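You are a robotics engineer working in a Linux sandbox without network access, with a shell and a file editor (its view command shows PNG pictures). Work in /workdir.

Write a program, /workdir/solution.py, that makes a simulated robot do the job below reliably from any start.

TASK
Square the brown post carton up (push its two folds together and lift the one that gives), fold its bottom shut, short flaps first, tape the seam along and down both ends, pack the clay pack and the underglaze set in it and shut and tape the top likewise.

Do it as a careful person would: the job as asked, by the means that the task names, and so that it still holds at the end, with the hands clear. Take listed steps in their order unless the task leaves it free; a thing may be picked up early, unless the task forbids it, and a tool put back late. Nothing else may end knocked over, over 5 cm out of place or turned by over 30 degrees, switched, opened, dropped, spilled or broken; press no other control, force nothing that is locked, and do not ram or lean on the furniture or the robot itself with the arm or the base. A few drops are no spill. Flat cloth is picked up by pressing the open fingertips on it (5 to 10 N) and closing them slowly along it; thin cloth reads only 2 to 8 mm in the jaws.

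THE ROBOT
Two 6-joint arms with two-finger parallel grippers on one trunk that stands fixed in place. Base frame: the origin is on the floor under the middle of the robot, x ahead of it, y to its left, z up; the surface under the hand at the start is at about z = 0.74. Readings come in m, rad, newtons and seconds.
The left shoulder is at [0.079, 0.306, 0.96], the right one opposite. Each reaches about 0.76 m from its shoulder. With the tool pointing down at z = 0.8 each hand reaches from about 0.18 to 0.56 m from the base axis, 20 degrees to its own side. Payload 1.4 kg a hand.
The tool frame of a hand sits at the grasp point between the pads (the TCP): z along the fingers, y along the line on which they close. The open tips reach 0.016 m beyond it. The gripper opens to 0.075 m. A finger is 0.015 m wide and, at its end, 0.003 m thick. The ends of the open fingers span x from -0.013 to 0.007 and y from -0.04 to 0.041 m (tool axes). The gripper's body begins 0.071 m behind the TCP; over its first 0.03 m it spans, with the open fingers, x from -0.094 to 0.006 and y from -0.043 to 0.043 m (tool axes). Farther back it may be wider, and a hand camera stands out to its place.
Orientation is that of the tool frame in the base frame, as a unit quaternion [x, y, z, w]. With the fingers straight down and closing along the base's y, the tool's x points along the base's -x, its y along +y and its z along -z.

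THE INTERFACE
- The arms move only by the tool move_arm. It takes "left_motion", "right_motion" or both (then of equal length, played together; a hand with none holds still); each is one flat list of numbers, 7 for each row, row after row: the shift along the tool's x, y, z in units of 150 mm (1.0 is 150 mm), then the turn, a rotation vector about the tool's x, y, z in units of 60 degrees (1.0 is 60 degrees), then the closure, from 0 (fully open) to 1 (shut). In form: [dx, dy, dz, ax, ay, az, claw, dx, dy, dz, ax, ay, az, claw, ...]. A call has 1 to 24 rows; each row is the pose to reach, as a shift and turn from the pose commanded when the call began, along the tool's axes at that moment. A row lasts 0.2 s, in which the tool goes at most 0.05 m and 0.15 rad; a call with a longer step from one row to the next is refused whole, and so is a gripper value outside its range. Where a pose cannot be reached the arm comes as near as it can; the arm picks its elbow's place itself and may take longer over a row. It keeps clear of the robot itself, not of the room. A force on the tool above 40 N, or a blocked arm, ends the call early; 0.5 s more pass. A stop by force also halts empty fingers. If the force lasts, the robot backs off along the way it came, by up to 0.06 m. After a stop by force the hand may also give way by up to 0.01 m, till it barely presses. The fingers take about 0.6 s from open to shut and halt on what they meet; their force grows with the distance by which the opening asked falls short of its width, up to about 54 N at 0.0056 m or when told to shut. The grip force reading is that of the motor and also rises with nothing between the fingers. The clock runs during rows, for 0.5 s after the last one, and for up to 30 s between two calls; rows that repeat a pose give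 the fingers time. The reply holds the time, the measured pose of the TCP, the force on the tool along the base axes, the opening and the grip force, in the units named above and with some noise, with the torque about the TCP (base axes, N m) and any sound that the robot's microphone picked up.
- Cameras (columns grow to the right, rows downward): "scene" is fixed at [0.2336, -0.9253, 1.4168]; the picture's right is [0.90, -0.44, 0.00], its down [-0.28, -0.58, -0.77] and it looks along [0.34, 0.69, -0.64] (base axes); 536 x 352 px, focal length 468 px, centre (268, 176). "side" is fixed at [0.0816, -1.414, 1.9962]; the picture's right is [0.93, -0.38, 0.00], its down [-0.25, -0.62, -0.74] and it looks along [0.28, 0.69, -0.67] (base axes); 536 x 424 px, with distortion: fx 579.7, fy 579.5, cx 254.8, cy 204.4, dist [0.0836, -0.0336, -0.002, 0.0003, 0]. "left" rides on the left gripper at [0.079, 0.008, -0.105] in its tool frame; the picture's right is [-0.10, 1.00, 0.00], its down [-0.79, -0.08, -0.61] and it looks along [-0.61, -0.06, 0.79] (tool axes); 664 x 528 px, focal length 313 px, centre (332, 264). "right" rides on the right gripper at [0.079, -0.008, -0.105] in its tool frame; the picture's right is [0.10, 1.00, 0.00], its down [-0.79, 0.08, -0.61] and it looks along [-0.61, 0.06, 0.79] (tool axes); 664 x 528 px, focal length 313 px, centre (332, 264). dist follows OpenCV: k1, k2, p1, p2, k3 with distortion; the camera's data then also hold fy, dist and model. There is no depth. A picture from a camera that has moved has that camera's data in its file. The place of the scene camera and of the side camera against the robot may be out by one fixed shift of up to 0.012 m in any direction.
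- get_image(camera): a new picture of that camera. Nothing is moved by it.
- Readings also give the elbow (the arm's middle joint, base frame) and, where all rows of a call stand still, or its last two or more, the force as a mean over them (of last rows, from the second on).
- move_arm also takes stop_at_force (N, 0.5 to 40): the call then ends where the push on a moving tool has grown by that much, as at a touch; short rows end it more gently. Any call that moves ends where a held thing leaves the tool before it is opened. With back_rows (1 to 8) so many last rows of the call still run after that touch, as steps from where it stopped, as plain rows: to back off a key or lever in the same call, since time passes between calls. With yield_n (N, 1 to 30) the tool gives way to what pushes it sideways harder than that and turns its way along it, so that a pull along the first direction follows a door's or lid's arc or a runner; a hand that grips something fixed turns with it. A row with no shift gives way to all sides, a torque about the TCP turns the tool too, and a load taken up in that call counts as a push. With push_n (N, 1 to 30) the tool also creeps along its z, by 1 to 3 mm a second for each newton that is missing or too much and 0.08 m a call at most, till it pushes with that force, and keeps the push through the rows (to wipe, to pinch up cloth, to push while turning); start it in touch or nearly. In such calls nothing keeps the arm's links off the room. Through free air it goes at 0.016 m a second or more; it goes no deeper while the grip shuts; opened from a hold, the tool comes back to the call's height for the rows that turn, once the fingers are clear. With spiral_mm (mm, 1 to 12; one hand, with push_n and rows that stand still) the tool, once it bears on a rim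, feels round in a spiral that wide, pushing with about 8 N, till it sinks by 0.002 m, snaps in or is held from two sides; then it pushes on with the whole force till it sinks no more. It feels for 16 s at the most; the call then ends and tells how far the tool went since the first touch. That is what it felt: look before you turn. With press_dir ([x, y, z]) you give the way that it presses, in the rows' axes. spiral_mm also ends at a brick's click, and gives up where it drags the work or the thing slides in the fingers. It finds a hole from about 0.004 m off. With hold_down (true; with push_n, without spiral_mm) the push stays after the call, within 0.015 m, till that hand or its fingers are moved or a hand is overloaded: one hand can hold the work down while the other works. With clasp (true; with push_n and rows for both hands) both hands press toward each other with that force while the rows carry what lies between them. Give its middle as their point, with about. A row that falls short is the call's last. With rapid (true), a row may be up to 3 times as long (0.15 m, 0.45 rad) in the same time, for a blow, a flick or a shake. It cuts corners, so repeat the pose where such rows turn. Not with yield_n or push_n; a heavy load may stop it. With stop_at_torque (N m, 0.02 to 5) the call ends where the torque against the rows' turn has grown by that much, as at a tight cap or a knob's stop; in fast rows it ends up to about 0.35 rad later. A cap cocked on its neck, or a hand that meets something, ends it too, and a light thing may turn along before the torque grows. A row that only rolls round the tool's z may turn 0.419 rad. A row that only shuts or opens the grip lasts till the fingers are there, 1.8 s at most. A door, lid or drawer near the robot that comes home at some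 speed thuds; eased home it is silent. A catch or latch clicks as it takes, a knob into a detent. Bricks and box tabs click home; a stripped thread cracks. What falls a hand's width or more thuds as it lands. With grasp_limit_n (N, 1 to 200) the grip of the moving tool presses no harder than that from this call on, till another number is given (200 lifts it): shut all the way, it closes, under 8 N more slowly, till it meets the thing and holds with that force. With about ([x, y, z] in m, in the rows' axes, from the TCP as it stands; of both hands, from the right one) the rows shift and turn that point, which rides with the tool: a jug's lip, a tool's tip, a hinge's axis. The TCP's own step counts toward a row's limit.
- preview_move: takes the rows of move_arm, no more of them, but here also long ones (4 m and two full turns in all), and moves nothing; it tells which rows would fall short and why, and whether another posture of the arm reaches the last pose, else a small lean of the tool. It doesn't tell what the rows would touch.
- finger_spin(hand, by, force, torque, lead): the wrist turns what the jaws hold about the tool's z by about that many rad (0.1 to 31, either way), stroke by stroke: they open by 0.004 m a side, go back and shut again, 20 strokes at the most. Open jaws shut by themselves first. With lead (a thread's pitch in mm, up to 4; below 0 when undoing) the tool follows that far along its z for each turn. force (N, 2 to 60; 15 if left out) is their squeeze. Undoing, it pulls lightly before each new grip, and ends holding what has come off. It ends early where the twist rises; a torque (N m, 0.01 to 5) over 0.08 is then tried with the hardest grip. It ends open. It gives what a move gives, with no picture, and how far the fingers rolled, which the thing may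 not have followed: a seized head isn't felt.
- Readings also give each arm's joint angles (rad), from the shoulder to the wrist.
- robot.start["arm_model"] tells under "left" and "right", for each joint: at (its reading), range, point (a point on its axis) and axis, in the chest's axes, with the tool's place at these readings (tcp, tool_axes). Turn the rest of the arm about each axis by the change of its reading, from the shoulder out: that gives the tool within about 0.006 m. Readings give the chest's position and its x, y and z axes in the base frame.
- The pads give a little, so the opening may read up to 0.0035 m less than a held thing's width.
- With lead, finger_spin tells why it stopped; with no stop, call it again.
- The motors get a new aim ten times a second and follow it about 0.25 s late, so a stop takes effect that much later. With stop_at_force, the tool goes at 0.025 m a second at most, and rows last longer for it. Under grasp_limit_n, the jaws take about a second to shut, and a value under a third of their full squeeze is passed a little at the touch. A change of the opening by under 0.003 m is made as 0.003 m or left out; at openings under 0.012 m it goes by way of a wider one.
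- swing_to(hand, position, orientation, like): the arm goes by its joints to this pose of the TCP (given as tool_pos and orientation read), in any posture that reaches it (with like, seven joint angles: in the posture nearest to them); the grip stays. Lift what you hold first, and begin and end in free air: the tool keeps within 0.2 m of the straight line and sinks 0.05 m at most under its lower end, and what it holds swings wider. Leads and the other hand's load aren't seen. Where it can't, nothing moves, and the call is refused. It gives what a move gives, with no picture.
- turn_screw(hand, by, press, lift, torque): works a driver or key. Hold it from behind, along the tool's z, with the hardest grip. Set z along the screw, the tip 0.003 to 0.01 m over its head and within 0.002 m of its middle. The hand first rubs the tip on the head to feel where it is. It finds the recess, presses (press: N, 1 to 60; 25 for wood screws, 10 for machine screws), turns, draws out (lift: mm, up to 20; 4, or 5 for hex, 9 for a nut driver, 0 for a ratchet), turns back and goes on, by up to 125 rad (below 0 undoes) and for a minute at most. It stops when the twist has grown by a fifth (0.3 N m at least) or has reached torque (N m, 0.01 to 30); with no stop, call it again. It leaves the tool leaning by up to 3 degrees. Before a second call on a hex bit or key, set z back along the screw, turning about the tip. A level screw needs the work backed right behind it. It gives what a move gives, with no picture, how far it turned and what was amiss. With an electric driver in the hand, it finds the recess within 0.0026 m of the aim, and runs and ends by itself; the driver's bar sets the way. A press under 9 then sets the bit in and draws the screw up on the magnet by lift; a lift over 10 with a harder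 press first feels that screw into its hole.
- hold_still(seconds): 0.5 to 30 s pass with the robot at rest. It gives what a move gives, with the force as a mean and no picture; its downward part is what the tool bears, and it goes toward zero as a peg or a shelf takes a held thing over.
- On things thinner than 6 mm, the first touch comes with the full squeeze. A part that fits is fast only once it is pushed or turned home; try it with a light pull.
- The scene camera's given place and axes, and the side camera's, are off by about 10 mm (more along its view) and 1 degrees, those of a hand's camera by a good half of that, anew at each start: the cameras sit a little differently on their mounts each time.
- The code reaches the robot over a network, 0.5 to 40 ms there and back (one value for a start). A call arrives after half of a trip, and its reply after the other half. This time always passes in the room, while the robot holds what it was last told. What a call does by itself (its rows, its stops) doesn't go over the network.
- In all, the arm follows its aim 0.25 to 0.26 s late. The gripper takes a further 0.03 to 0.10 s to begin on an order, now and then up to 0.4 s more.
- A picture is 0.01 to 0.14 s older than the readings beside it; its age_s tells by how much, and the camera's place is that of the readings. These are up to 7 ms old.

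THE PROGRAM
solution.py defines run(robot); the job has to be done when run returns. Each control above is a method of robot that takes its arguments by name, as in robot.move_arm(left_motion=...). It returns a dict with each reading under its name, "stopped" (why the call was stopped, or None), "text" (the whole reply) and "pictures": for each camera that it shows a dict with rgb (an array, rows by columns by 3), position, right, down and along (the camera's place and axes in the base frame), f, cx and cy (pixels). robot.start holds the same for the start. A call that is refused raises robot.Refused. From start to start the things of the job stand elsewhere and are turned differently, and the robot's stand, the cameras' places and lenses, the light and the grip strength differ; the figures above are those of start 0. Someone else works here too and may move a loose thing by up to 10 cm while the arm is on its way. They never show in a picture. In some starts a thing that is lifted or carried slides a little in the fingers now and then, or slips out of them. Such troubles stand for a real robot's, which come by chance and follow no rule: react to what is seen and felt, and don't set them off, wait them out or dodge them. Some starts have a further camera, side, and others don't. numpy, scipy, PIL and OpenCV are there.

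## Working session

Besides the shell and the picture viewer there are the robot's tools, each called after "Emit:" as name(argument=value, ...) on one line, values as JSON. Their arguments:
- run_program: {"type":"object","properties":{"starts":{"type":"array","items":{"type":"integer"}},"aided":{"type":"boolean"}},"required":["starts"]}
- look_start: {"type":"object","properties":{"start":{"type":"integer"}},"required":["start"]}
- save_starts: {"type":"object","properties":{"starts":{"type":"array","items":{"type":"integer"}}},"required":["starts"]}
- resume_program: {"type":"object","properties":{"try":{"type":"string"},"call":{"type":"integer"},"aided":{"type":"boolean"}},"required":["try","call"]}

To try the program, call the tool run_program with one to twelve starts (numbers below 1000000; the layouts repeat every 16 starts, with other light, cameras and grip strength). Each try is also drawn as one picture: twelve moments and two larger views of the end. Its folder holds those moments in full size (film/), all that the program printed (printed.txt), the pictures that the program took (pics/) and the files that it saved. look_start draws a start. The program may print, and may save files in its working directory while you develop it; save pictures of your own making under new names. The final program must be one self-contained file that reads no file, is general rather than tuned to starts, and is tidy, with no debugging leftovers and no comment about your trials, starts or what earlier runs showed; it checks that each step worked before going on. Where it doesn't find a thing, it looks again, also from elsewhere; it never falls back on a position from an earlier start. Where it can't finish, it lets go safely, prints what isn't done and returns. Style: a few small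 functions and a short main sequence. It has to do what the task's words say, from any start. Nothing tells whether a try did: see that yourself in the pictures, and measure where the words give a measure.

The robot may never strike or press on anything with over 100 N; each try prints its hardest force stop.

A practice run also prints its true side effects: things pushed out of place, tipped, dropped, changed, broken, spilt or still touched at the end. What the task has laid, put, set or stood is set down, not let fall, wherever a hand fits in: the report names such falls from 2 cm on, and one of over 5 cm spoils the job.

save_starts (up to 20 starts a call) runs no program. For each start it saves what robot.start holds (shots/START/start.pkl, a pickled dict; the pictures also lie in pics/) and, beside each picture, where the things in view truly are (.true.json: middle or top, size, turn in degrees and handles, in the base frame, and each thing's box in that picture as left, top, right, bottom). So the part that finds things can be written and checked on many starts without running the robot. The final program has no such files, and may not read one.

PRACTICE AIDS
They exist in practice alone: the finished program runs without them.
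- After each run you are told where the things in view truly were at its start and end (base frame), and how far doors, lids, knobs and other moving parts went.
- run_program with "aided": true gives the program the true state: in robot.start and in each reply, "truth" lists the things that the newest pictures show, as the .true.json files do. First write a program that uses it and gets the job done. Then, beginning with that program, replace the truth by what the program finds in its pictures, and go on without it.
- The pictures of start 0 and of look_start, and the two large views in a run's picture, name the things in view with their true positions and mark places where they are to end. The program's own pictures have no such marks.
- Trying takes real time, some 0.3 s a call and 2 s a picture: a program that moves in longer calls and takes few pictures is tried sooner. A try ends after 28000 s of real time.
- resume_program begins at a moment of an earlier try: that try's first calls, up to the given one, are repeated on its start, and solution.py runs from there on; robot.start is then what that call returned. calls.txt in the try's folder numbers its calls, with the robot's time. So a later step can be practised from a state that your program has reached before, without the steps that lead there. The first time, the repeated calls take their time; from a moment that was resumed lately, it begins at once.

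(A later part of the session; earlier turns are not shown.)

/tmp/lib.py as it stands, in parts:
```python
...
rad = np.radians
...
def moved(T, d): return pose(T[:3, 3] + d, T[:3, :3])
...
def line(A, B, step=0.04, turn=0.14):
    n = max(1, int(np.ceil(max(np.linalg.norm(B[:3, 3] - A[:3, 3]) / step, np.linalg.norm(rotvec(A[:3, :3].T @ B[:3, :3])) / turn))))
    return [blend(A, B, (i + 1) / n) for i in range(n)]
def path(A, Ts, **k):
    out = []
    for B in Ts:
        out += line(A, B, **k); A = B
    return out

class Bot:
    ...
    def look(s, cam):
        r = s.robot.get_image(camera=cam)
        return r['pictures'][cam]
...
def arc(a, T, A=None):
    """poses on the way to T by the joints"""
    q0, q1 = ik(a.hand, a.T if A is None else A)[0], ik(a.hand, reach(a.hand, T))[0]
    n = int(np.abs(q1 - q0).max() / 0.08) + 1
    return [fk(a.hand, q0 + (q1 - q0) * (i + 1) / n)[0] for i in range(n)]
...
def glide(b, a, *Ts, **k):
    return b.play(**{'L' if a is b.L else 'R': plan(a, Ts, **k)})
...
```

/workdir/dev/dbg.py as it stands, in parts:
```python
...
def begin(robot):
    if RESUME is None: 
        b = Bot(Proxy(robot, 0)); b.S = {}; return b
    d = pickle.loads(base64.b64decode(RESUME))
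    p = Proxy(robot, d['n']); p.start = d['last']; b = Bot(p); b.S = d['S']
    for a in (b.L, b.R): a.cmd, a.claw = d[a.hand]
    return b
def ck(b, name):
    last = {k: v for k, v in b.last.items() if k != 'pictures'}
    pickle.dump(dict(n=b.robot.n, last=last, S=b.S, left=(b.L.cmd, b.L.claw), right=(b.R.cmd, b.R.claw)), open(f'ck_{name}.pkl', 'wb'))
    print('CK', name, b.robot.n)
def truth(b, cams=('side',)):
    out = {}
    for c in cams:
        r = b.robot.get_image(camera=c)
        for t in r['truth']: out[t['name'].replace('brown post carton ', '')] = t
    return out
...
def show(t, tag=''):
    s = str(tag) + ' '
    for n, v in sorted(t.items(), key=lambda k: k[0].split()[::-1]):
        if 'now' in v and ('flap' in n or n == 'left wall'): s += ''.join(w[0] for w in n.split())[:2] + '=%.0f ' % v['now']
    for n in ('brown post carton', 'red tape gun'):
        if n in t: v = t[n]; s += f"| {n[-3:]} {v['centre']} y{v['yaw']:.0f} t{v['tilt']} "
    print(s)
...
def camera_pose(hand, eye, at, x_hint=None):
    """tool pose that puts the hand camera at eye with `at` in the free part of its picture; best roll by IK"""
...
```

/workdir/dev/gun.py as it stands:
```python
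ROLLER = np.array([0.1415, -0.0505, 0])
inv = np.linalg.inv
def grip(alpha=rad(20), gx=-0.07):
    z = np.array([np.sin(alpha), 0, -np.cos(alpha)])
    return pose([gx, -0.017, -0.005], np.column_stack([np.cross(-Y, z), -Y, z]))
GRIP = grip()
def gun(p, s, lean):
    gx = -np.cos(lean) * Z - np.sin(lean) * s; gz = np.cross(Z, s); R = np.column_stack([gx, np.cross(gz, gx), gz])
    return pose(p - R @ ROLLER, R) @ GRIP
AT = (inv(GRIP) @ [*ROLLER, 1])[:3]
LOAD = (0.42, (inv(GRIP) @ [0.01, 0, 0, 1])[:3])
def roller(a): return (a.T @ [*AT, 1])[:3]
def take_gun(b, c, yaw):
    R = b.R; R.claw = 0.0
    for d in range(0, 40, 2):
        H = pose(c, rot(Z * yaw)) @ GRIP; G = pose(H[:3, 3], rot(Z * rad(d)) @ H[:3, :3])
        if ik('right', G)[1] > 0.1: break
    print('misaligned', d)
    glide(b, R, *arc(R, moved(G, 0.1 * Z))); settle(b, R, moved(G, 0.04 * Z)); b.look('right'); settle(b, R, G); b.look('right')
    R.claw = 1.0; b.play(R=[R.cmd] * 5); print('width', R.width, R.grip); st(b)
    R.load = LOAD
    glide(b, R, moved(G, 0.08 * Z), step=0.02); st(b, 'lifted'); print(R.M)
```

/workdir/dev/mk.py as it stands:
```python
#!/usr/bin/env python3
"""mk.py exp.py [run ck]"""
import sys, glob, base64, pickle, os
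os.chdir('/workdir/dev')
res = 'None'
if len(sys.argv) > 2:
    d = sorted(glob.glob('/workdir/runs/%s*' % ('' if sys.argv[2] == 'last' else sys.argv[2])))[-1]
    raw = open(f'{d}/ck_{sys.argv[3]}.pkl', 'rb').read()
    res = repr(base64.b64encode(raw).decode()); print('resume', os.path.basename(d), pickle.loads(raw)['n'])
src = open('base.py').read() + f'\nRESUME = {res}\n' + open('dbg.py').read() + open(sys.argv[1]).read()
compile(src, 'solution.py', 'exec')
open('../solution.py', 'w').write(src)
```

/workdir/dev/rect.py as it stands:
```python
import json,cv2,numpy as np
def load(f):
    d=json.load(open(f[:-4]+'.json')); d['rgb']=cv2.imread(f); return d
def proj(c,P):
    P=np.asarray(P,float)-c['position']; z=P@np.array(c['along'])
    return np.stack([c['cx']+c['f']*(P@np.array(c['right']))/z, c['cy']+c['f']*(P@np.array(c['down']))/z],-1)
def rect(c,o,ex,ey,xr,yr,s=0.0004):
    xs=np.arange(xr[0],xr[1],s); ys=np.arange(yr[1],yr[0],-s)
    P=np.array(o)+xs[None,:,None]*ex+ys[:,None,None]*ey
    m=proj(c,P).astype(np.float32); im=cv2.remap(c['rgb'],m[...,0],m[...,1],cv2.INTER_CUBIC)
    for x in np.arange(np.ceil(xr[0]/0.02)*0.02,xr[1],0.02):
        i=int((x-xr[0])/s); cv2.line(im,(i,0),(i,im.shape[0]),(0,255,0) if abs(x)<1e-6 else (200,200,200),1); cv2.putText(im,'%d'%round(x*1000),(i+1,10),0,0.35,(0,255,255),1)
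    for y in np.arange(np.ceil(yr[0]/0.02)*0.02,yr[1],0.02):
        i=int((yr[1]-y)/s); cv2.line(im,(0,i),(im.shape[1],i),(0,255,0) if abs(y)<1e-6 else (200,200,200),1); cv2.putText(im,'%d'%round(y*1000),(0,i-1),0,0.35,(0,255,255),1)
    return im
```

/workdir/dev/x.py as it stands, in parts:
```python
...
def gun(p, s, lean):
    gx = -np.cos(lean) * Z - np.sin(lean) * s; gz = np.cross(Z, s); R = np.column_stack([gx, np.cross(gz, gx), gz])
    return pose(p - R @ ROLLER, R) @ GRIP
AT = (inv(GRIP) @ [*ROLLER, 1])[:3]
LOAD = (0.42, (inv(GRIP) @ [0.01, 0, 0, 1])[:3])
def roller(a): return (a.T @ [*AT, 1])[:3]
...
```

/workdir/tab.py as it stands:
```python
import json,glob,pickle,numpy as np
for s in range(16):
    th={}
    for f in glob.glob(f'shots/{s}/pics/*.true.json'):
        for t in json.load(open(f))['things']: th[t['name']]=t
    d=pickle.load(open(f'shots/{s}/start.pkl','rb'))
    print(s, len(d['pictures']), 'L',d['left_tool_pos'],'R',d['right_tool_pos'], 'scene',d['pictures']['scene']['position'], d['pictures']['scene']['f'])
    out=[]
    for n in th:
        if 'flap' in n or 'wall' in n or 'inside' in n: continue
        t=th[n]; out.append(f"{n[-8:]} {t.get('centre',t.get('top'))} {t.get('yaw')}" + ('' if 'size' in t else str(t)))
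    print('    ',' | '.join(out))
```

View /workdir/v/b.png

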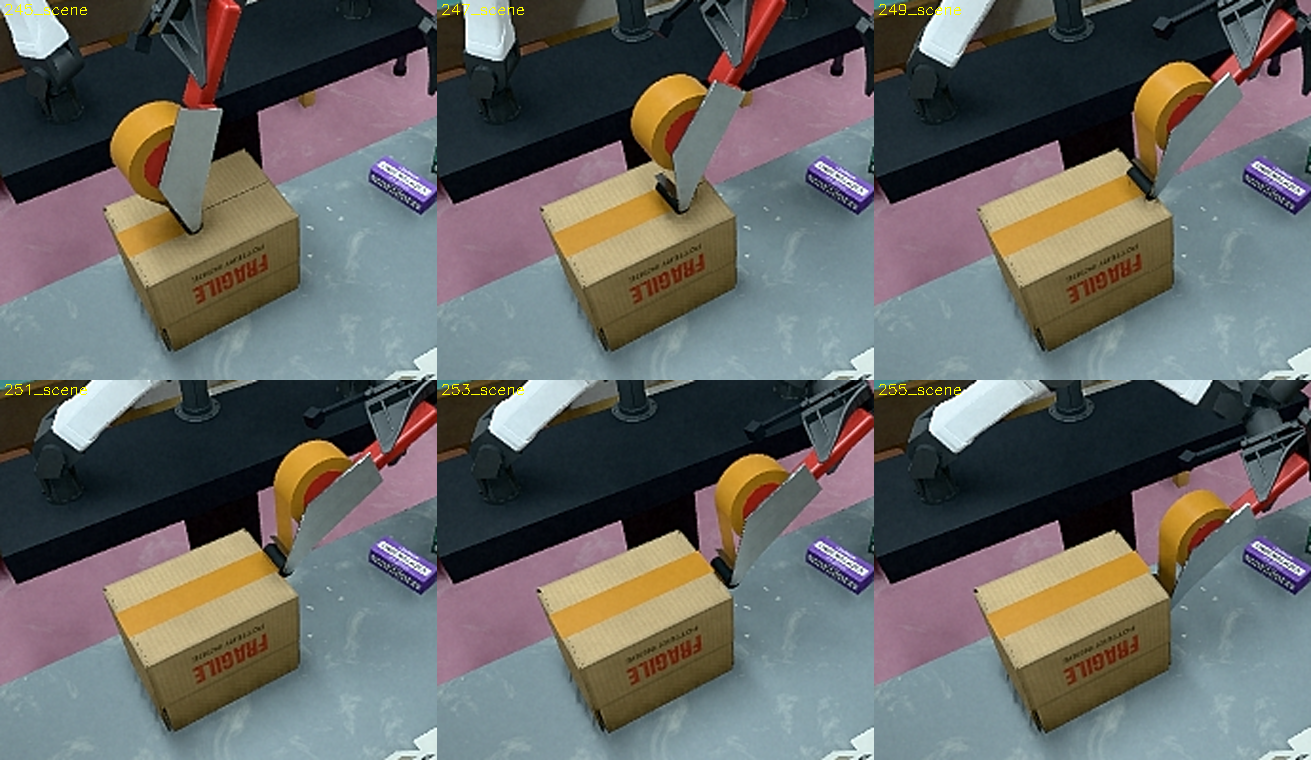

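View /workdir/v/a.png

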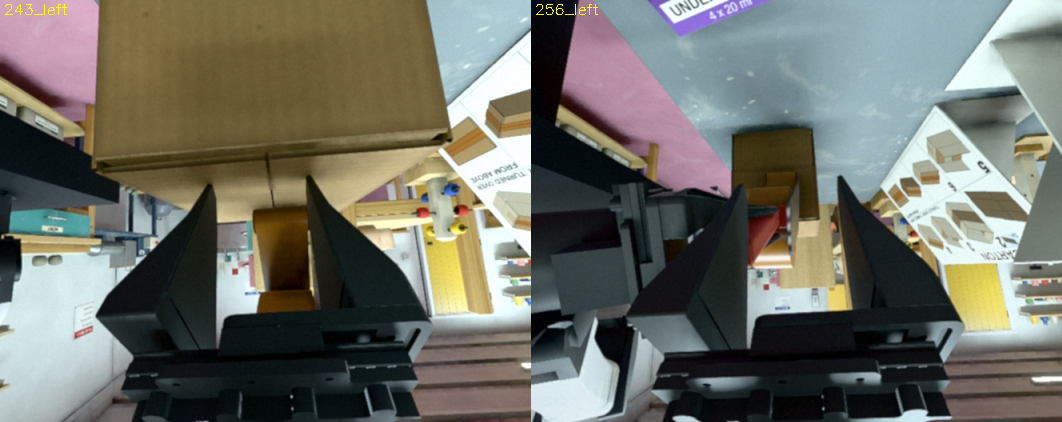

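```bash
cd /workdir/dev; cat > h8.py <<'E'
def run(robot):
    b = begin(robot); R, L = b.R, b.L; R.load = LOAD
    def see(tag, cams=('scene',)): print(tag, 'roller', roller(R), 'F', R.F, 'LF', L.F); t = truth(b, cams); show(t, tag); return t
    c, u = b.S['c'], b.S['u']; s = -u
    G = lambda a, z, l: gun(c + a * s + z * Z, s, rad(l))
    def go(*A, F): glide(b, R, *[G(*a) for a in A], F=F, at=AT, step=0.008, turn=0.05)
    L.claw = 0.0
    glide(b, L, moved(L.T, 0.1 * Y), *arc(L, camera_pose('left', [0.62, 0.12, 0.95], [0.44, -0.1, 0.88]), moved(L.T, 0.1 * Y))); b.look('left')
    go((0.16, 0.85, 60), F=0 * Z); see('off', ('scene', 'side')); b.look('left')
    go((0.18, 0.90, 30), F=0 * Z); see('off'); b.look('left')
    go((0.18, 1.0, 0), F=0 * Z); see('off', ('scene', 'side')); b.look('left')
E
cat gun.py h8.py > x.py; python3 mk.py x.py 033 down
```

```text
resume 033_start4 215
```

Emit:
resume_program(try="033_start4", call=215, aided=true)

```text
start 4: the program ran to its end; ended at 517 s after 16 calls; force stops 0; side effects: post gun is still touched; picture: runs/034_start4/film.png
truly, at the start (base frame, m): brown post carton middle [0.503, -0.067, 0.742], turned -91.0 degrees; clay pack middle [0.441, 0.291, 0.757], turned -136.0 degrees; brown post carton inside top [0.459, -0.066, 0.818], turned -91.0 degrees; underglaze set middle [0.432, 0.163, 0.758], turned 16.0 degrees; red tape gun middle [0.511, -0.511, 0.769], turned 27.0 degrees; brown post carton left bottom flap middle [0.419, -0.03, 0.748], turned to 0.0 degrees (shut 90.0, open 0.0); brown post carton front bottom flap middle [0.415, -0.065, 0.742], turned to 0.0 degrees (shut 90.0, open 0.0); brown post carton left wall middle [0.504, -0.032, 0.748], turned to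 2.0 degrees (shut 90.0, open 0.0); brown post carton right bottom flap middle [0.414, -0.25, 0.744], turned to -0.0 degrees (shut 90.0, open 0.0); brown post carton back bottom flap middle [0.411, -0.215, 0.751], turned to 0.0 degrees (shut 90.0, open 0.0); brown post carton right wall middle [0.499, -0.252, 0.744], turned to 2.0 degrees (shut 90.0, open 0.0); brown post carton left top flap middle [0.589, -0.034, 0.748], turned to 0.0 degrees (shut 90.0, open 0.0); brown post carton back wall middle [0.5, -0.217, 0.751], turned to 178.0 degrees (shut 90.0, open 0.0); brown post carton front top flap middle [0.592, -0.069, 0.742], turned to 0.0 degrees (shut 90.0, open 0.0); cloths class drawer middle [0.434, -0.892, 1.005], slid to 0.0 (shut 0.0, open 0.176); kidneys class drawer middle [0.434, -0.892, 0.897], slid to 0.0 (shut 0.0, open 0.176)
truly, at the end (base frame, m): brown post carton middle [0.359, -0.325, 0.866], turned -92.0 degrees; clay pack middle [0.441, 0.291, 0.757], turned -136.0 degrees; brown post carton inside top [0.436, -0.329, 0.911], turned -92.0 degrees; underglaze set middle [0.432, 0.164, 0.758], turned 16.0 degrees; red tape gun middle [0.451, -0.026, 0.927], turned -91.0 degrees; brown post carton left wall middle [0.441, -0.217, 0.866], turned to 90.0 degrees (shut 90.0, open 0.0); brown post carton left top flap middle [0.441, -0.217, 0.782], turned to -0.0 degrees (shut 90.0, open 0.0); brown post carton left bottom flap middle [0.439, -0.255, 0.913], turned to 89.9 degrees (shut 90.0, open 0.0); brown post carton back bottom flap middle [0.475, -0.33, 0.917], turned to 90.2 degrees (shut 90.0, open 0.0); mould leaflet middle [0.811, 0.185, 0.873], turned 90.0 degrees; brown post carton front bottom flap middle [0.397, -0.327, 0.917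], turned to 90.2 degrees (shut 90.0, open 0.0); brown post carton back wall middle [0.513, -0.332, 0.866], turned to 90.0 degrees (shut 90.0, open 0.0); brown post carton back top flap middle [0.512, -0.332, 0.778], turned to 1.3 degrees (shut 90.0, open 0.0); brown post carton front top flap middle [0.359, -0.325, 0.778], turned to -0.1 degrees (shut 90.0, open 0.0); brown post carton right bottom flap middle [0.433, -0.402, 0.913], turned to 89.9 degrees (shut 90.0, open 0.0)
truly, parts that move: brown post carton left bottom flap turns from 90 (shut) to 0 (open) degrees: 0 at the start, 0 to 90.2 on the way, 89.9 at the end; brown post carton front bottom flap turns from 90 (shut) to 0 (open) degrees: 0 at the start, 0 to 90.3 on the way, 90.2 at the end; brown post carton left wall turns from 90 (shut) to 0 (open) degrees: 2 at the start, 2 to 90.4 on the way, 90 at the end; brown post carton right bottom flap turns from 90 (shut) to 0 (open) degrees: -0 at the start, -0 to 90.3 on the way, 89.9 at the end; brown post carton back bottom flap turns from 90 (shut) to 0 (open) degrees: 0 at the start, 0 to 90.3 on the way, 90.2 at the end; brown post carton right wall turns from 90 (shut) to 0 (open) degrees: 2 at the start, 2 to 90.4 on the way, 90 at the end; brown post carton left top flap turns from 90 (shut) to 0 (open) degrees: 0 at the start, 0 to 0 on the way, -0 at the end; brown post carton back wall turns from 90 (shut) to 0 (open) degrees: 178 at the start, 89.6 to 178 on the way, 90 at the end
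NOTE 218 left hand out of reach, approached as far as the arm can: row 1 (row 1: the arm would meet the other arm; short by 0.006 m and 0.087 rad)
NOTE 220 right hand out of reach, approached as far as the arm can: row 1 (row 1: the arm would meet the other arm; short by 0.023 m and 0.087 rad)
off roller [ 0.4376 -0.094   0.8451] F [-0.2 -6.1 -1.1] LF [-2.3  3.9 -3.1]
off bb=90 fb=90 lb=90 rb=90 bt=1 ft=-0 lw=90 | ton [0.363, -0.256, 0.866] y-92 t90 | gun [0.449, 0.013, 0.944] y-89 t92 
NOTE 224 right hand out of reach, approached as far as the arm can: row 9 (row 9: the arm would meet the other arm; short by 0.007 m and 0.035 rad)
off roller [ 0.4408 -0.1073  0.8424] F [-0.1  0.6 -4.8] LF [-2.4  0.3 -0.9]
off bb=90 fb=90 lb=90 rb=90 bt=1 ft=-0 lw=90 | ton [0.363, -0.256, 0.866] y-92 t90 | gun [0.448, -0.009, 0.953] y-87 t90 
off roller [ 0.4283 -0.1463  0.8472] F [-3.7 -5.9 -8.5] LF [ 4.9 10.8  3.6]
off bb=90 fb=90 lb=90 rb=90 bt=1 ft=-0 lt=-0 lw=90 | ton [0.359, -0.325, 0.866] y-92 t90 | gun [0.451, -0.026, 0.927] y-91 t85
```

```bash
cd /workdir; python3 dev/mon.py last 'left@-4:' 2 1 0,0,664,400; cp v/a.png v/b.png;  python3 dev/mon.py last 'side@-2:' 2 3 200,130,380,300
```

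```text
/workdir/runs/034_start4 4 (800, 1328, 3)
/workdir/runs/034_start4 2 (510, 1080, 3)
```

View /workdir/v/b.png

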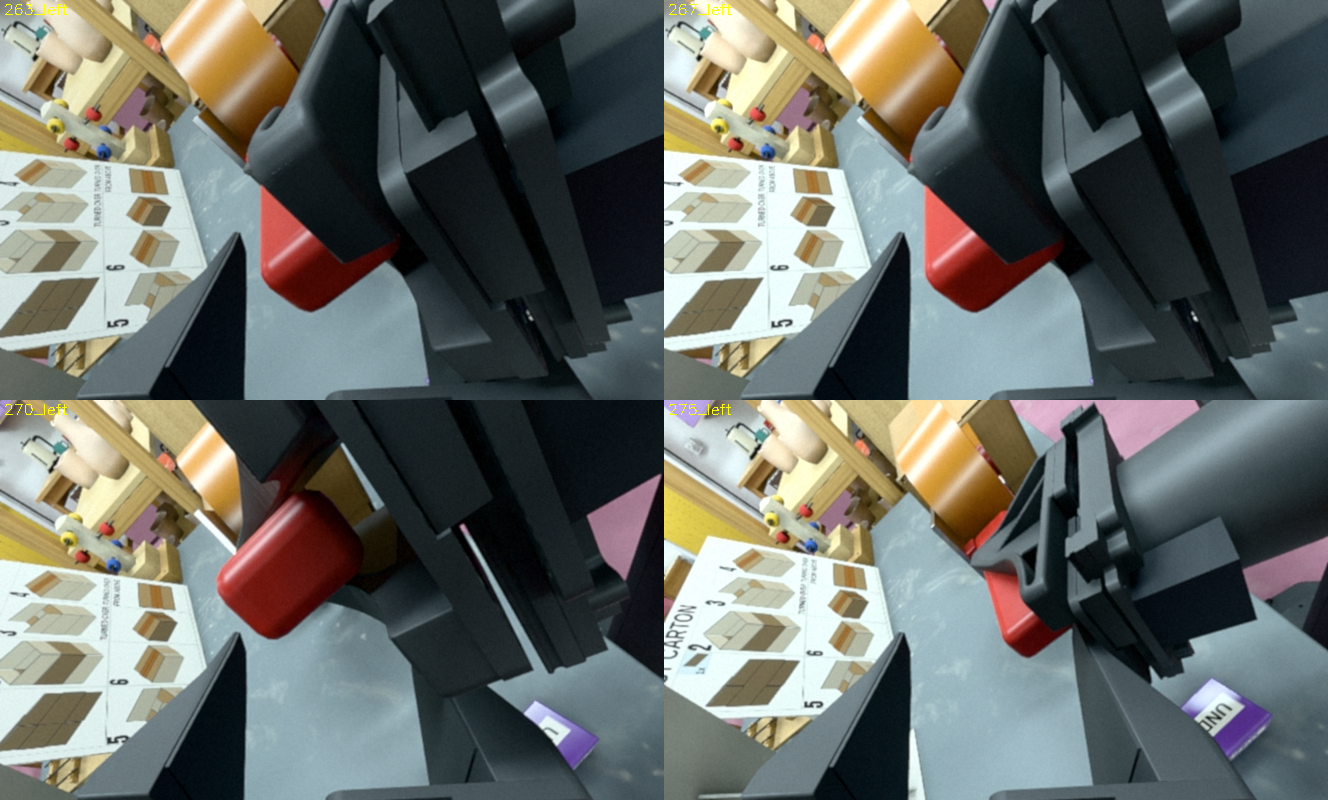

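View /workdir/v/a.png

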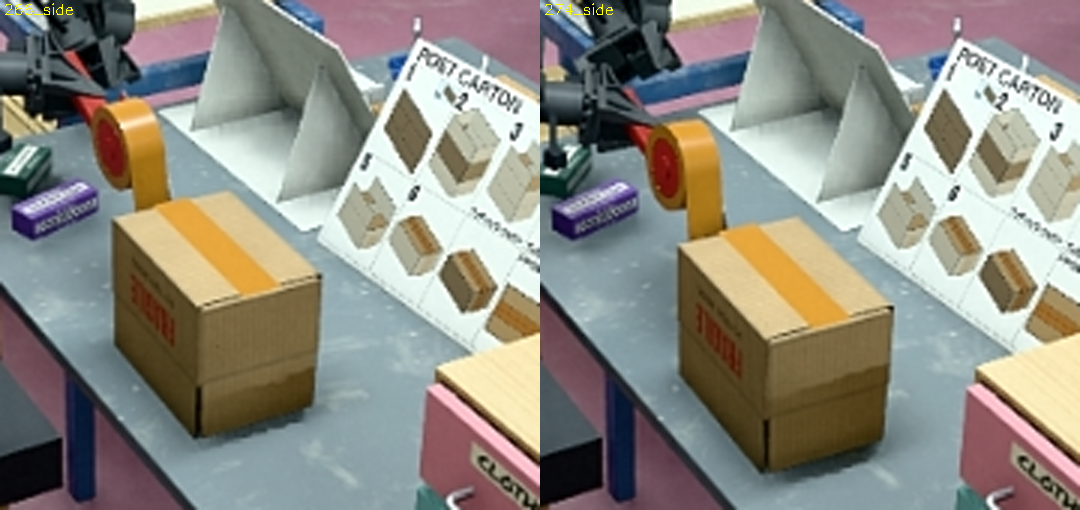

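```bash
cd /workdir/dev; cat > h9.py <<'E'
def run(robot):
    b = begin(robot); R, L = b.R, b.L; R.load = LOAD
    def see(tag, cams=('side',)): print(tag, 'roller', roller(R), 'F', R.F, 'LF', L.F); t = truth(b, cams); show(t, tag); return t
    c, u = b.S['c'], b.S['u']; s = -u; v = np.cross(Z, u)
    G = lambda a, z, l, o=0: gun(c + a * s + z * Z + o * v, s, rad(l))
    def go(*A, F): glide(b, R, *[G(*a) for a in A], F=F, at=AT, step=0.008, turn=0.05)
    go((-0.02, 0.97, 25), F=0 * Z); see('lifted', ('scene', 'side'))
    go((-0.02, 1.02, 10), (-0.16, 1.0, 0), F=0 * Z); see('back', ('scene', 'side'))
    go((-0.16, 0.85, -10, 0.02), (-0.13, 0.85, -10, 0.02), F=0 * Z)
    go((-0.124, 0.85, -10, 0.02), F=7 * s); see('pressed')
    go((-0.124, 0.87, -10, 0.02), F=7 * s); see('up')
    go((-0.124, 0.89, -10, 0.02), F=7 * s); see('up')
    go((-0.14, 0.89, -10, 0.02), F=0 * s)
    go((-0.15, 0.96, 0), (-0.08, 0.96, 0), F=0 * s); see('off')
    ck(b, 'x')
E
cat gun.py h9.py > x.py; python3 mk.py x.py 033 mid
```

```text
resume 033_start4 202
```

Emit:
resume_program(try="033_start4", call=202, aided=true)

```text
start 4: the program ran to its end; ended at 507 s after 18 calls; force stops 0; side effects: post carton back bottom is still touched; post carton front bottom is still touched; post gun is still touched; picture: runs/035_start4/film.png
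truly, at the start (base frame, m): brown post carton middle [0.503, -0.067, 0.742], turned -91.0 degrees; clay pack middle [0.441, 0.291, 0.757], turned -136.0 degrees; brown post carton inside top [0.459, -0.066, 0.818], turned -91.0 degrees; underglaze set middle [0.432, 0.163, 0.758], turned 16.0 degrees; red tape gun middle [0.511, -0.511, 0.769], turned 27.0 degrees; brown post carton left bottom flap middle [0.419, -0.03, 0.748], turned to 0.0 degrees (shut 90.0, open 0.0); brown post carton front bottom flap middle [0.415, -0.065, 0.742], turned to 0.0 degrees (shut 90.0, open 0.0); brown post carton left wall middle [0.504, -0.032, 0.748], turned to 2.0 degrees (shut 90.0, open 0.0); brown post carton right bottom flap middle [0.414, -0.25, 0.744], turned to -0.0 degrees (shut 90.0, open 0.0); brown post carton back bottom flap middle [0.411, -0.215, 0.751], turned to 0.0 degrees (shut 90.0, open 0.0); brown post carton right wall middle [0.499, -0.252, 0.744], turned to 2.0 degrees (shut 90.0, open 0.0); brown post carton left top flap middle [0.589, -0.034, 0.748], turned to 0.0 degrees (shut 90.0, open 0.0); brown post carton back wall middle [0.5, -0.217, 0.751], turned to 178.0 degrees (shut 90.0, open 0.0); brown post carton front top flap middle [0.592, -0.069, 0.742], turned to 0.0 degrees (shut 90.0, open 0.0); cloths class drawer middle [0.434, -0.892, 1.005], slid to 0.0 (shut 0.0, open 0.176); kidneys class drawer middle [0.434, -0.892, 0.897], slid to 0.0 (shut 0.0, open 0.176)
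truly, at the end (base frame, m): brown post carton middle [0.364, -0.213, 0.866], turned -89.0 degrees; clay pack middle [0.441, 0.291, 0.757], turned -136.0 degrees; brown post carton inside top [0.441, -0.211, 0.911], turned -89.0 degrees; underglaze set middle [0.432, 0.164, 0.758], turned 16.0 degrees; brown post carton left bottom flap middle [0.44, -0.138, 0.913], turned to 90.1 degrees (shut 90.0, open 0.0); brown post carton left wall middle [0.439, -0.1, 0.866], turned to 90.0 degrees (shut 90.0, open 0.0); brown post carton front bottom flap middle [0.402, -0.212, 0.917], turned to 90.3 degrees (shut 90.0, open 0.0); red tape gun middle [0.443, -0.345, 1.1], turned -33.0 degrees; brown post carton back bottom flap middle [0.48, -0.211, 0.917], turned to 90.3 degrees (shut 90.0, open 0.0); brown post carton back wall middle [0.518, -0.21, 0.866], turned to 90.0 degrees (shut 90.0, open 0.0); brown post carton right bottom flap middle [0.442, -0.285, 0.913], turned to 90.2 degrees (shut 90.0, open 0.0); brown post carton front top flap middle [0.364, -0.213, 0.778], turned to -0.8 degrees (shut 90.0, open 0.0); brown post carton back top flap middle [0.516, -0.21, 0.778], turned to 2.1 degrees (shut 90.0, open 0.0); brown post carton right wall middle [0.443, -0.323, 0.866], turned to 90.0 degrees (shut 90.0, open 0.0); brown post carton right top flap middle [0.443, -0.323, 0.782], turned to -0.0 degrees (shut 90.0, open 0.0); carton leaflet middle [0.826, -0.261, 0.873], turned -86.0 degrees
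truly, parts that move: brown post carton left bottom flap turns from 90 (shut) to 0 (open) degrees: 0 at the start, 0 to 90.2 on the way, 90.1 at the end; brown post carton front bottom flap turns from 90 (shut) to 0 (open) degrees: 0 at the start, 0 to 90.3 on the way, 90.3 at the end; brown post carton left wall turns from 90 (shut) to 0 (open) degrees: 2 at the start, 2 to 90.4 on the way, 90 at the end; brown post carton right bottom flap turns from 90 (shut) to 0 (open) degrees: -0 at the start, -0 to 90.3 on the way, 90.2 at the end; brown post carton back bottom flap turns from 90 (shut) to 0 (open) degrees: 0 at the start, 0 to 90.3 on the way, 90.3 at the end; brown post carton right wall turns from 90 (shut) to 0 (open) degrees: 2 at the start, 2 to 90.4 on the way, 90 at the end; brown post carton left top flap turns from 90 (shut) to 0 (open) degrees: 0 at the start, 0 to 0 on the way, 0 at the end; brown post carton back wall turns from 90 (shut) to 0 (open) degrees: 178 at the start, 89.6 to 178 on the way, 90 at the end
lifted roller [ 0.4416 -0.2308  0.9689] F [-0.2 -1.8 -6.3] LF [-2.6  1.7 12.7]
lifted bb=90 fb=90 lb=90 rb=90 bt=2 ft=-1 rt=-0 lw=90 | ton [0.364, -0.213, 0.866] y-89 t90 | gun [0.445, -0.219, 1.117] y-85 t90 
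back roller [ 0.4405 -0.3717  0.9981] F [-0.9  1.2 -6.2] LF [-1.5  2.3 13.3]
back bb=90 fb=90 lb=90 rb=90 bt=2 ft=-1 rt=-0 lw=90 | ton [0.364, -0.213, 0.866] y-89 t90 | gun [0.442, -0.423, 1.137] y-7 t91 
pressed roller [ 0.4587 -0.3257  0.854 ] F [-0.2 -9.3 -3.9] LF [-1.1  2.6 13.9]
pressed bb=90 fb=90 lb=90 rb=90 bt=2 ft=-1 rt=-0 lw=90 | ton [0.364, -0.213, 0.866] y-89 t90 | gun [0.461, -0.411, 0.981] y80 t92 
up roller [ 0.456  -0.3248  0.8671] F [ 2.  -7.  -4.9] LF [-1.7  2.1 14. ]
up bb=90 fb=90 lb=90 rb=90 bt=2 ft=-1 rt=-0 lw=90 | ton [0.364, -0.213, 0.866] y-89 t90 | gun [0.46, -0.41, 0.993] y84 t91 
up roller [ 0.4542 -0.3252  0.8865] F [ 2.7 -7.4 -4.3] LF [-2.3  2.7 12.5]
up bb=90 fb=90 lb=90 rb=90 bt=2 ft=-1 rt=-0 lw=90 | ton [0.364, -0.213, 0.867] y-89 t90 | gun [0.459, -0.41, 1.013] y87 t91 
off roller [ 0.4427 -0.2917  0.9615] F [ 3.1 -0.6 -0.4] LF [-1.6  2.1 13.5]
off bb=90 fb=90 lb=90 rb=90 bt=2 ft=-1 rt=-0 lw=90 | ton [0.364, -0.213, 0.866] y-89 t90 | gun [0.443, -0.345, 1.1] y-33 t92 
CK x 220
```

```bash
cd /workdir; python3 dev/mon.py last 'scene@-2:' 2 2.4 100,50,330,250; cp v/a.png v/b.png;  python3 dev/mon.py last 'side@-6:' 3 3 210,160,350,290
```

```text
/workdir/runs/035_start4 2 (480, 1104, 3)
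/workdir/runs/035_start4 6 (780, 1260, 3)
```

View /workdir/v/b.png

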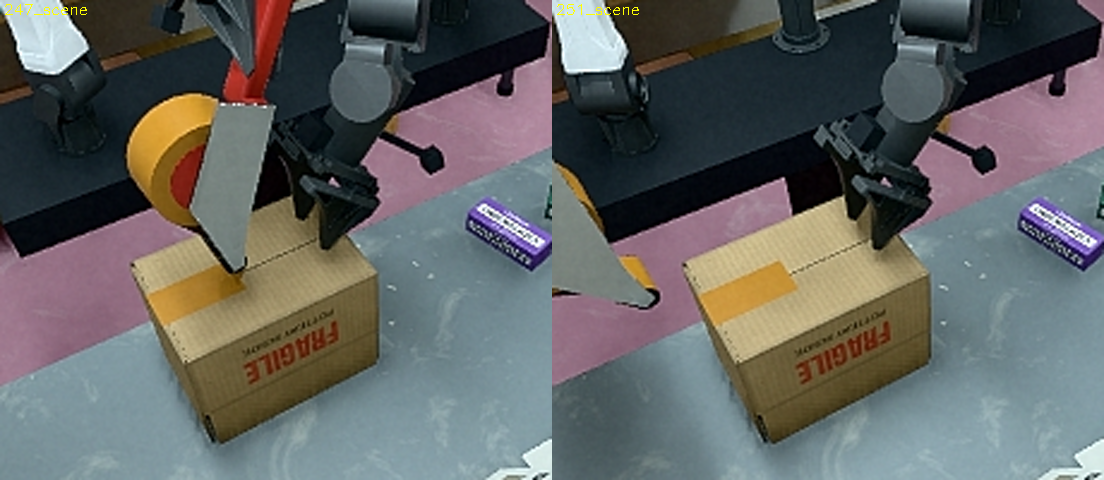

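View /workdir/v/a.png

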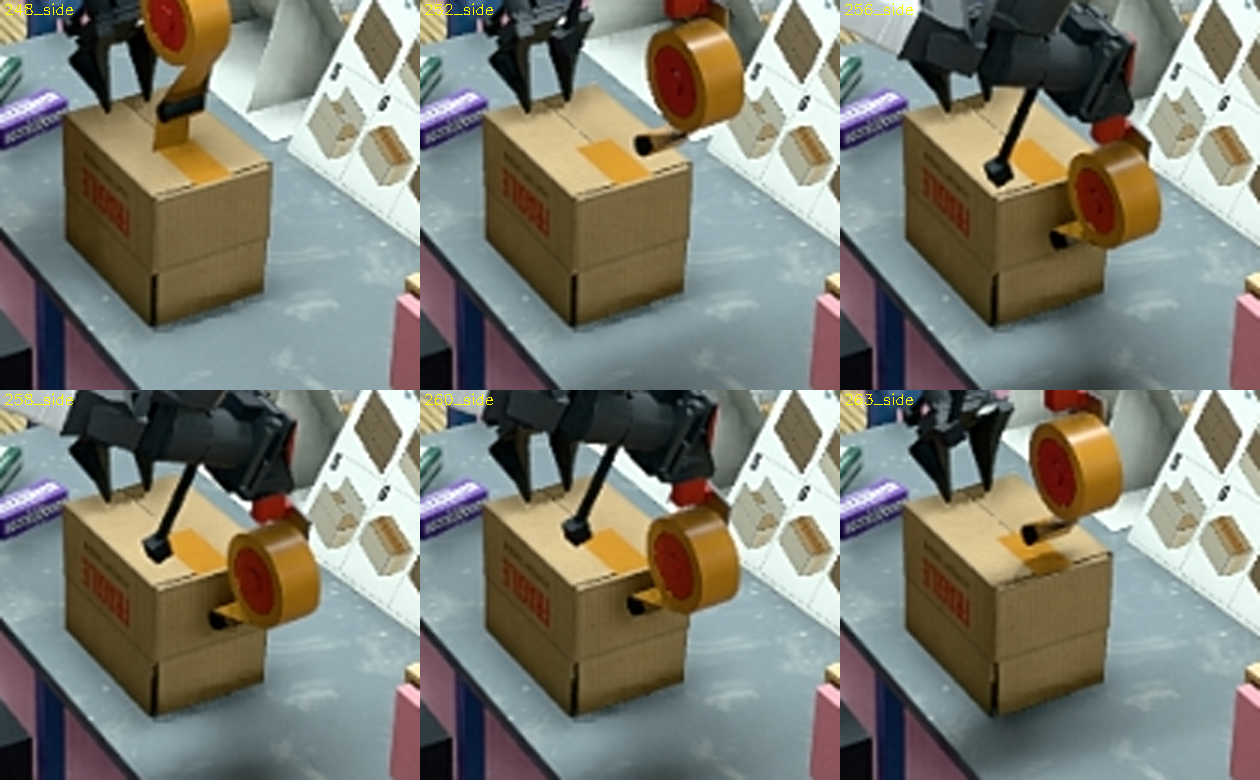

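```bash
cd /workdir/dev; cat > h9.py <<'E'
def run(robot):
    b = begin(robot); R, L = b.R, b.L; R.load = LOAD
    def see(tag, cams=('side',)): print(tag, 'roller', roller(R), 'F', R.F, 'LF', L.F); t = truth(b, cams); print('   ', t['red tape gun']['centre']); return t
    c, u = b.S['c'], b.S['u']; s = -u; v = np.cross(Z, u)
    G = lambda a, z, l, o=0: gun(c + a * s + z * Z + o * v, s, rad(l))
    def go(*A, F): glide(b, R, *[G(*a) for a in A], F=F, at=AT, step=0.008, turn=0.05)
    go((-0.02, 0.97, 25), F=0 * Z); see('lifted')
    go((-0.02, 1.0, 25), F=0 * Z); see('lifted')
    go((-0.02, 1.03, 25), F=0 * Z); see('lifted')
    go((-0.02, 1.06, 25), F=0 * Z); see('lifted')
    go((-0.16, 1.0, 0), F=0 * Z)
    go((-0.16, 0.85, -10, -0.003), (-0.13, 0.85, -10, -0.003), F=0 * Z)
    for f in (3, 4.5, 6, 8):
        go((-0.124, 0.85, -10, -0.003), F=f * s); print('f', f)
        go((-0.124, 0.87, -10, -0.003), F=f * s)
        go((-0.124, 0.89, -10, -0.003), F=f * s); see('up')
        go((-0.14, 0.89, -10, -0.003), (-0.14, 0.85, -10, -0.003), F=0 * s)
    go((-0.15, 0.96, 0), (-0.08, 0.96, 0), F=0 * s); see('off')
E
cat gun.py h9.py > x.py; python3 mk.py x.py 033 mid
```

```text
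resume 033_start4 202
```

Emit:
resume_program(try="033_start4", call=202, aided=true)

```text
start 4: the program ran to its end; ended at 531 s after 35 calls; force stops 0; side effects: post carton back bottom is still touched; post carton front bottom is still touched; post gun is still touched; picture: runs/036_start4/film.png
truly, at the start (base frame, m): brown post carton middle [0.503, -0.067, 0.742], turned -91.0 degrees; clay pack middle [0.441, 0.291, 0.757], turned -136.0 degrees; brown post carton inside top [0.459, -0.066, 0.818], turned -91.0 degrees; underglaze set middle [0.432, 0.163, 0.758], turned 16.0 degrees; red tape gun middle [0.511, -0.511, 0.769], turned 27.0 degrees; brown post carton left bottom flap middle [0.419, -0.03, 0.748], turned to 0.0 degrees (shut 90.0, open 0.0); brown post carton front bottom flap middle [0.415, -0.065, 0.742], turned to 0.0 degrees (shut 90.0, open 0.0); brown post carton left wall middle [0.504, -0.032, 0.748], turned to 2.0 degrees (shut 90.0, open 0.0); brown post carton right bottom flap middle [0.414, -0.25, 0.744], turned to -0.0 degrees (shut 90.0, open 0.0); brown post carton back bottom flap middle [0.411, -0.215, 0.751], turned to 0.0 degrees (shut 90.0, open 0.0); brown post carton right wall middle [0.499, -0.252, 0.744], turned to 2.0 degrees (shut 90.0, open 0.0); brown post carton left top flap middle [0.589, -0.034, 0.748], turned to 0.0 degrees (shut 90.0, open 0.0); brown post carton back wall middle [0.5, -0.217, 0.751], turned to 178.0 degrees (shut 90.0, open 0.0); brown post carton front top flap middle [0.592, -0.069, 0.742], turned to 0.0 degrees (shut 90.0, open 0.0); cloths class drawer middle [0.434, -0.892, 1.005], slid to 0.0 (shut 0.0, open 0.176); kidneys class drawer middle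 [0.434, -0.892, 0.897], slid to 0.0 (shut 0.0, open 0.176)
truly, at the end (base frame, m): brown post carton middle [0.364, -0.213, 0.866], turned -89.0 degrees; clay pack middle [0.441, 0.291, 0.757], turned -136.0 degrees; brown post carton inside top [0.441, -0.211, 0.911], turned -89.0 degrees; underglaze set middle [0.432, 0.164, 0.758], turned 16.0 degrees; brown post carton left bottom flap middle [0.44, -0.138, 0.913], turned to 90.1 degrees (shut 90.0, open 0.0); brown post carton left wall middle [0.44, -0.099, 0.866], turned to 90.0 degrees (shut 90.0, open 0.0); brown post carton front bottom flap middle [0.402, -0.212, 0.917], turned to 90.3 degrees (shut 90.0, open 0.0); red tape gun middle [0.441, -0.344, 1.098], turned -29.0 degrees; brown post carton back bottom flap middle [0.48, -0.211, 0.917], turned to 90.3 degrees (shut 90.0, open 0.0); brown post carton back wall middle [0.518, -0.21, 0.866], turned to 90.0 degrees (shut 90.0, open 0.0); brown post carton right bottom flap middle [0.442, -0.285, 0.913], turned to 90.2 degrees (shut 90.0, open 0.0); brown post carton front top flap middle [0.364, -0.213, 0.778], turned to -0.9 degrees (shut 90.0, open 0.0); brown post carton back top flap middle [0.517, -0.21, 0.778], turned to 2.1 degrees (shut 90.0, open 0.0); brown post carton right wall middle [0.443, -0.323, 0.866], turned to 90.0 degrees (shut 90.0, open 0.0); brown post carton right top flap middle [0.443, -0.323, 0.782], turned to -0.0 degrees (shut 90.0, open 0.0); carton leaflet middle [0.826, -0.261, 0.873], turned -86.0 degrees
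truly, parts that move: brown post carton left bottom flap turns from 90 (shut) to 0 (open) degrees: 0 at the start, 0 to 90.2 on the way, 90.1 at the end; brown post carton front bottom flap turns from 90 (shut) to 0 (open) degrees: 0 at the start, 0 to 90.3 on the way, 90.3 at the end; brown post carton left wall turns from 90 (shut) to 0 (open) degrees: 2 at the start, 2 to 90 on the way, 90 at the end; brown post carton right bottom flap turns from 90 (shut) to 0 (open) degrees: -0 at the start, -0 to 90.2 on the way, 90.2 at the end; brown post carton back bottom flap turns from 90 (shut) to 0 (open) degrees: 0 at the start, 0 to 90.3 on the way, 90.3 at the end; brown post carton right wall turns from 90 (shut) to 0 (open) degrees: 2 at the start, 2 to 90 on the way, 90 at the end; brown post carton left top flap turns from 90 (shut) to 0 (open) degrees: 0 at the start, 0 to 0 on the way, 0 at the end; brown post carton back wall turns from 90 (shut) to 0 (open) degrees: 178 at the start, 90 to 178 on the way, 90 at the end
lifted roller [ 0.4396 -0.231   0.9687] F [ 0.7  0.3 -3.2] LF [-0.8  2.8 13.9]
    [0.444, -0.219, 1.117]
lifted roller [ 0.441  -0.2295  0.9984] F [-0.9 -0.5 -6.9] LF [-1.6  1.2 12.9]
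    [0.444, -0.217, 1.147]
NOTE 207 heard: snap
lifted roller [ 0.4402 -0.2295  1.0283] F [-2.7 -1.7 -8.3] LF [-1.6  1.5 13.3]
    [0.444, -0.217, 1.177]
lifted roller [ 0.4407 -0.2301  1.0591] F [-2.1 -2.4 -7.5] LF [-1.1  2.1 13.5]
    [0.443, -0.217, 1.208]
f 3
up roller [ 0.4344 -0.3326  0.8884] F [-1.1 -1.5 -5.7] LF [-1.9  1.8 13.2]
    [0.437, -0.412, 1.016]
f 4.5
NOTE 222 heard: rip
up roller [ 0.4329 -0.3307  0.8878] F [ 0.3 -3.3 -6.1] LF [-0.6  1.9 13.5]
    [0.436, -0.411, 1.015]
NOTE 224 heard: snap
f 6
NOTE 227 heard: rip
up roller [ 0.4322 -0.3278  0.8887] F [-1.6 -4.9 -6.5] LF [-1.2  1.  13.5]
    [0.436, -0.411, 1.016]
NOTE 229 heard: snap
f 8
NOTE 232 heard: rip
up roller [ 0.4297 -0.324   0.8862] F [-0.2 -5.5 -6.4] LF [-2.1  2.6 14. ]
    [0.435, -0.41, 1.012]
NOTE 234 heard: snap
off roller [ 0.439  -0.2898  0.9595] F [ 0.8 -1.2 -3.2] LF [-1.7  1.6 13.2]
    [0.441, -0.344, 1.098]
```

```bash
cd /workdir; python3 dev/mon.py last 'side@-9:' 5 2 210,140,340,290
```

```text
/workdir/runs/036_start4 9 (600, 1300, 3)
```

View /workdir/v/a.png

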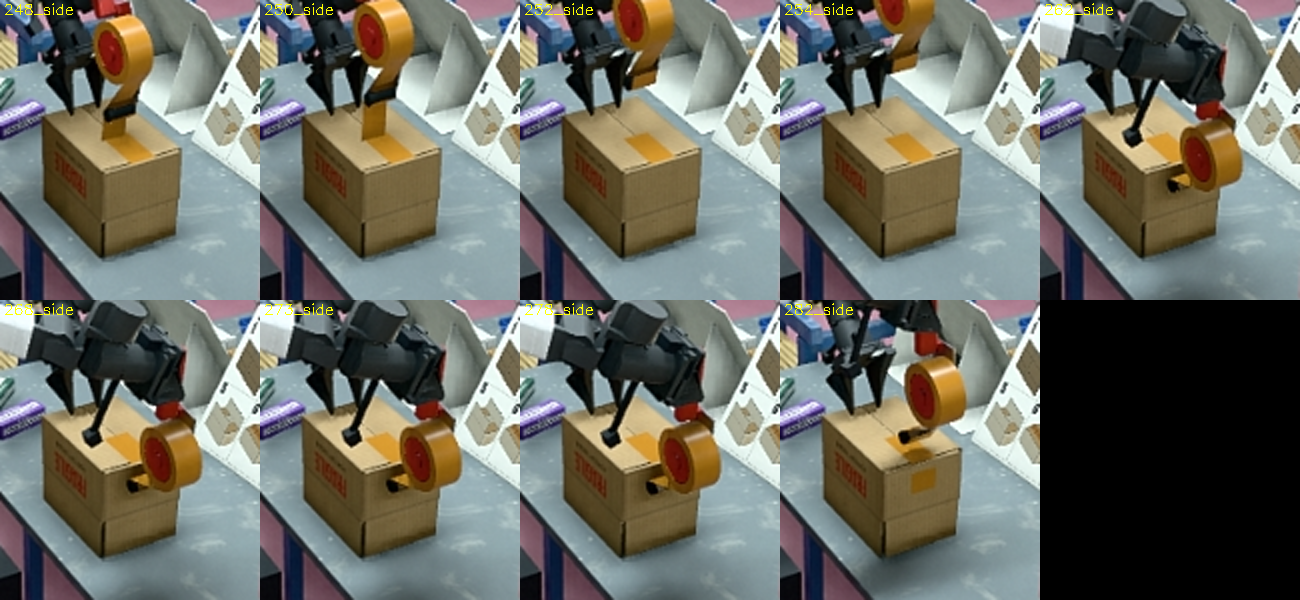

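```bash
cd /workdir; python3 - <<'E'
import json,glob
for s in range(16):
    d={}
    for f in glob.glob(f'shots/{s}/pics/*.true.json'):
        for t in json.load(open(f))['things']: d[t['name']]=t
    print(s,[(n[:8],t['centre'],t.get('size'),t.get('yaw'),t.get('tilt')) for n,t in d.items() if 'leaflet' in n], [ (n,t.get('centre')) for n,t in d.items() if not any(k in n for k in ('carton','leaflet','gun','clay pack','underglaze set')) and t.get('centre',[9])[0]<0.8 and abs(t['centre'][1])<0.7])
E
python3 tab.py 2>/dev/null | head -20
```

```text
0 [] []
1 [] []
2 [] []
3 [] []
4 [] []
5 [] []
6 [] []
7 [] []
8 [] []
9 [] []
10 [] []
11 [] []
12 [] []
13 [] []
14 [] []
15 [] []
0 4 L [0.2997, 0.3994, 0.9518] R [0.3707, -0.2929, 0.9522] scene [ 0.2336 -0.9253  1.4168] 467.5
     t carton [0.484, -0.213, 0.742] -57.0 | lay pack [0.518, 0.013, 0.757] 63.0 | laze set [0.677, -0.013, 0.758] 25.0 | tape gun [0.53, -0.615, 0.769] 9.0
1 4 L [0.3276, 0.5279, 0.954] R [0.2626, -0.4604, 0.9709] scene [0.655  0.8081 1.5211] 483.6
     t carton [0.477, -0.072, 0.742] -81.0 | lay pack [0.678, 0.081, 0.757] 160.0 | laze set [0.514, 0.229, 0.758] -112.0 | tape gun [0.557, -0.564, 0.769] 15.0
2 4 L [0.2987, 0.4074, 0.9502] R [0.3504, -0.2879, 0.9761] scene [0.1947 0.442  1.7018] 453.0
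     t carton [0.49, -0.216, 0.742] -79.0 | lay pack [0.457, -0.005, 0.757] 34.0 | laze set [0.485, 0.131, 0.758] -155.0 | tape gun [0.461, -0.655, 0.769] 31.0
3 4 L [0.3547, 0.4821, 0.9532] R [0.358, -0.2531, 0.9538] scene [-0.5141  0.895   2.0848] 483.6
     t carton [0.525, -0.16, 0.742] -90.0 | lay pack [0.399, 0.032, 0.757] 96.0 | laze set [0.585, 0.172, 0.758] 21.0 | tape gun [0.554, -0.581, 0.769] 10.0
4 4 L [0.3577, 0.1664, 0.952] R [0.3411, -0.5053, 0.9544] scene [ 0.9979 -0.3655  1.5565] 325.3
     t carton [0.503, -0.067, 0.742] -91.0 | lay pack [0.441, 0.291, 0.757] -136.0 | laze set [0.432, 0.163, 0.758] 16.0 | tape gun [0.511, -0.511, 0.769] 27.0 | s drawer [0.434, -0.892, 1.005] None{'name': 'cloths class drawer', 'centre': [0.434, -0.892, 1.005], 'handles': [[0.326, -0.892, 1.004]], 'moves': 'slides', 'axis': [-1.0, 0.0, 0.0], 'now': 0.0, 'shut_open': [0.0, 0.176]} | s drawer [0.434, -0.892, 0.897] None{'name': 'kidneys class drawer', 'centre': [0.434, -0.892, 0.897], 'handles': [[0.326, -0.892, 0.896]], 'moves': 'slides', 'axis': [-1.0, 0.0, 0.0], 'now': 0.0, 'shut_open': [0.0, 0.176]}
5 4 L [0.2771, 0.4474, 0.9494] R [0.2904, -0.1644, 1.0164] scene [ 0.2645 -0.7955  1.4504] 483.2
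     t carton [0.422, -0.138, 0.742] -101.0 | lay pack [0.401, 0.082, 0.757] 168.0 | laze set [0.43, 0.246, 0.758] 173.0
6 4 L [0.3234, 0.5273, 0.9535] R [0.2654, -0.4614, 0.9855] scene [ 0.4135 -0.7703  1.4541] 389.0
     t carton [0.502, -0.086, 0.742] -76.0 | lay pack [0.5, 0.28, 0.757] -119.0 | laze set [0.577, 0.129, 0.758] 162.0 | tape gun [0.508, -0.452, 0.769] 18.0
7 4 L [0.2773, 0.4428, 1.0081] R [0.3342, -0.2098, 0.952] scene [0.1559 0.5651 1.6514] 348.9
     t carton [0.432, -0.096, 0.742] -58.0 | lay pack [0.42, 0.115, 0.757] 57.0 | laze set [0.615, 0.062, 0.758] 113.0 | tape gun [0.508, -0.523, 0.769] 10.0
8 4 L [0.3682, 0.4597, 0.9519] R [0.327, -0.2206, 0.9522] scene [-0.2301  0.554   1.9211] 483.6
     lay pack [0.524, 0.088, 0.757] -119.0 | laze set [0.494, -0.014, 0.758] 177.0
9 4 L [0.2953, 0.4136, 0.9732] R [0.3304, -0.2144, 0.9792] scene [0.0475 0.4321 1.6611] 340.2
     t carton [0.483, -0.185, 0.742] -93.0 | lay pack [0.453, 0.053, 0.757] -46.0 | laze set [0.576, 0.015, 0.758] 119.0
```

```bash
cd /workdir; python3 - <<'E'
import sys; sys.path.insert(0,'dev')
from rect import *
import glob
def pr(c,P):
    P=np.asarray(P,float)-c['position']; z=P@np.array(c['along']); x=(P@np.array(c['right']))/z; y=(P@np.array(c['down']))/z
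    if 'dist' in c:
        k=c['dist']; r=x*x+y*y; g=1+k[0]*r+k[1]*r*r; x,y=x*g,y*g
    return np.stack([c['cx']+c['f']*x,c['cy']+c.get('fy',c['f'])*y],-1)
tiles=[]
for s in range(16):
    f=glob.glob(f'shots/{s}/pics/*side.png') or glob.glob(f'shots/{s}/pics/*scene.png')
    c=load(f[0]); st=0.0036
    xs=np.arange(1.0,0.15,-st); ys=np.arange(0.55,-0.85,-st)
    P=np.stack(np.broadcast_arrays(xs[:,None],ys[None,:],0.74),-1); m=pr(c,P).astype('f')
    im=cv2.remap(c['rgb'],m[...,0],m[...,1],cv2.INTER_CUBIC)
    for x in (0.3,0.7,0.8): i=int((1.0-x)/st); cv2.line(im,(0,i),(im.shape[1],i),(0,255,255),1)
    for y in (0,0.3,-0.3): i=int((0.55-y)/st); cv2.line(im,(i,0),(i,im.shape[0]),(0,255,255),1)
    cv2.putText(im,str(s),(3,14),0,0.5,(0,255,0),2); tiles.append(im)
cv2.imwrite('v/a.png',np.vstack([np.hstack(tiles[i:i+4]) for i in range(0,16,4)]))
E
```

```text
(no output)
```

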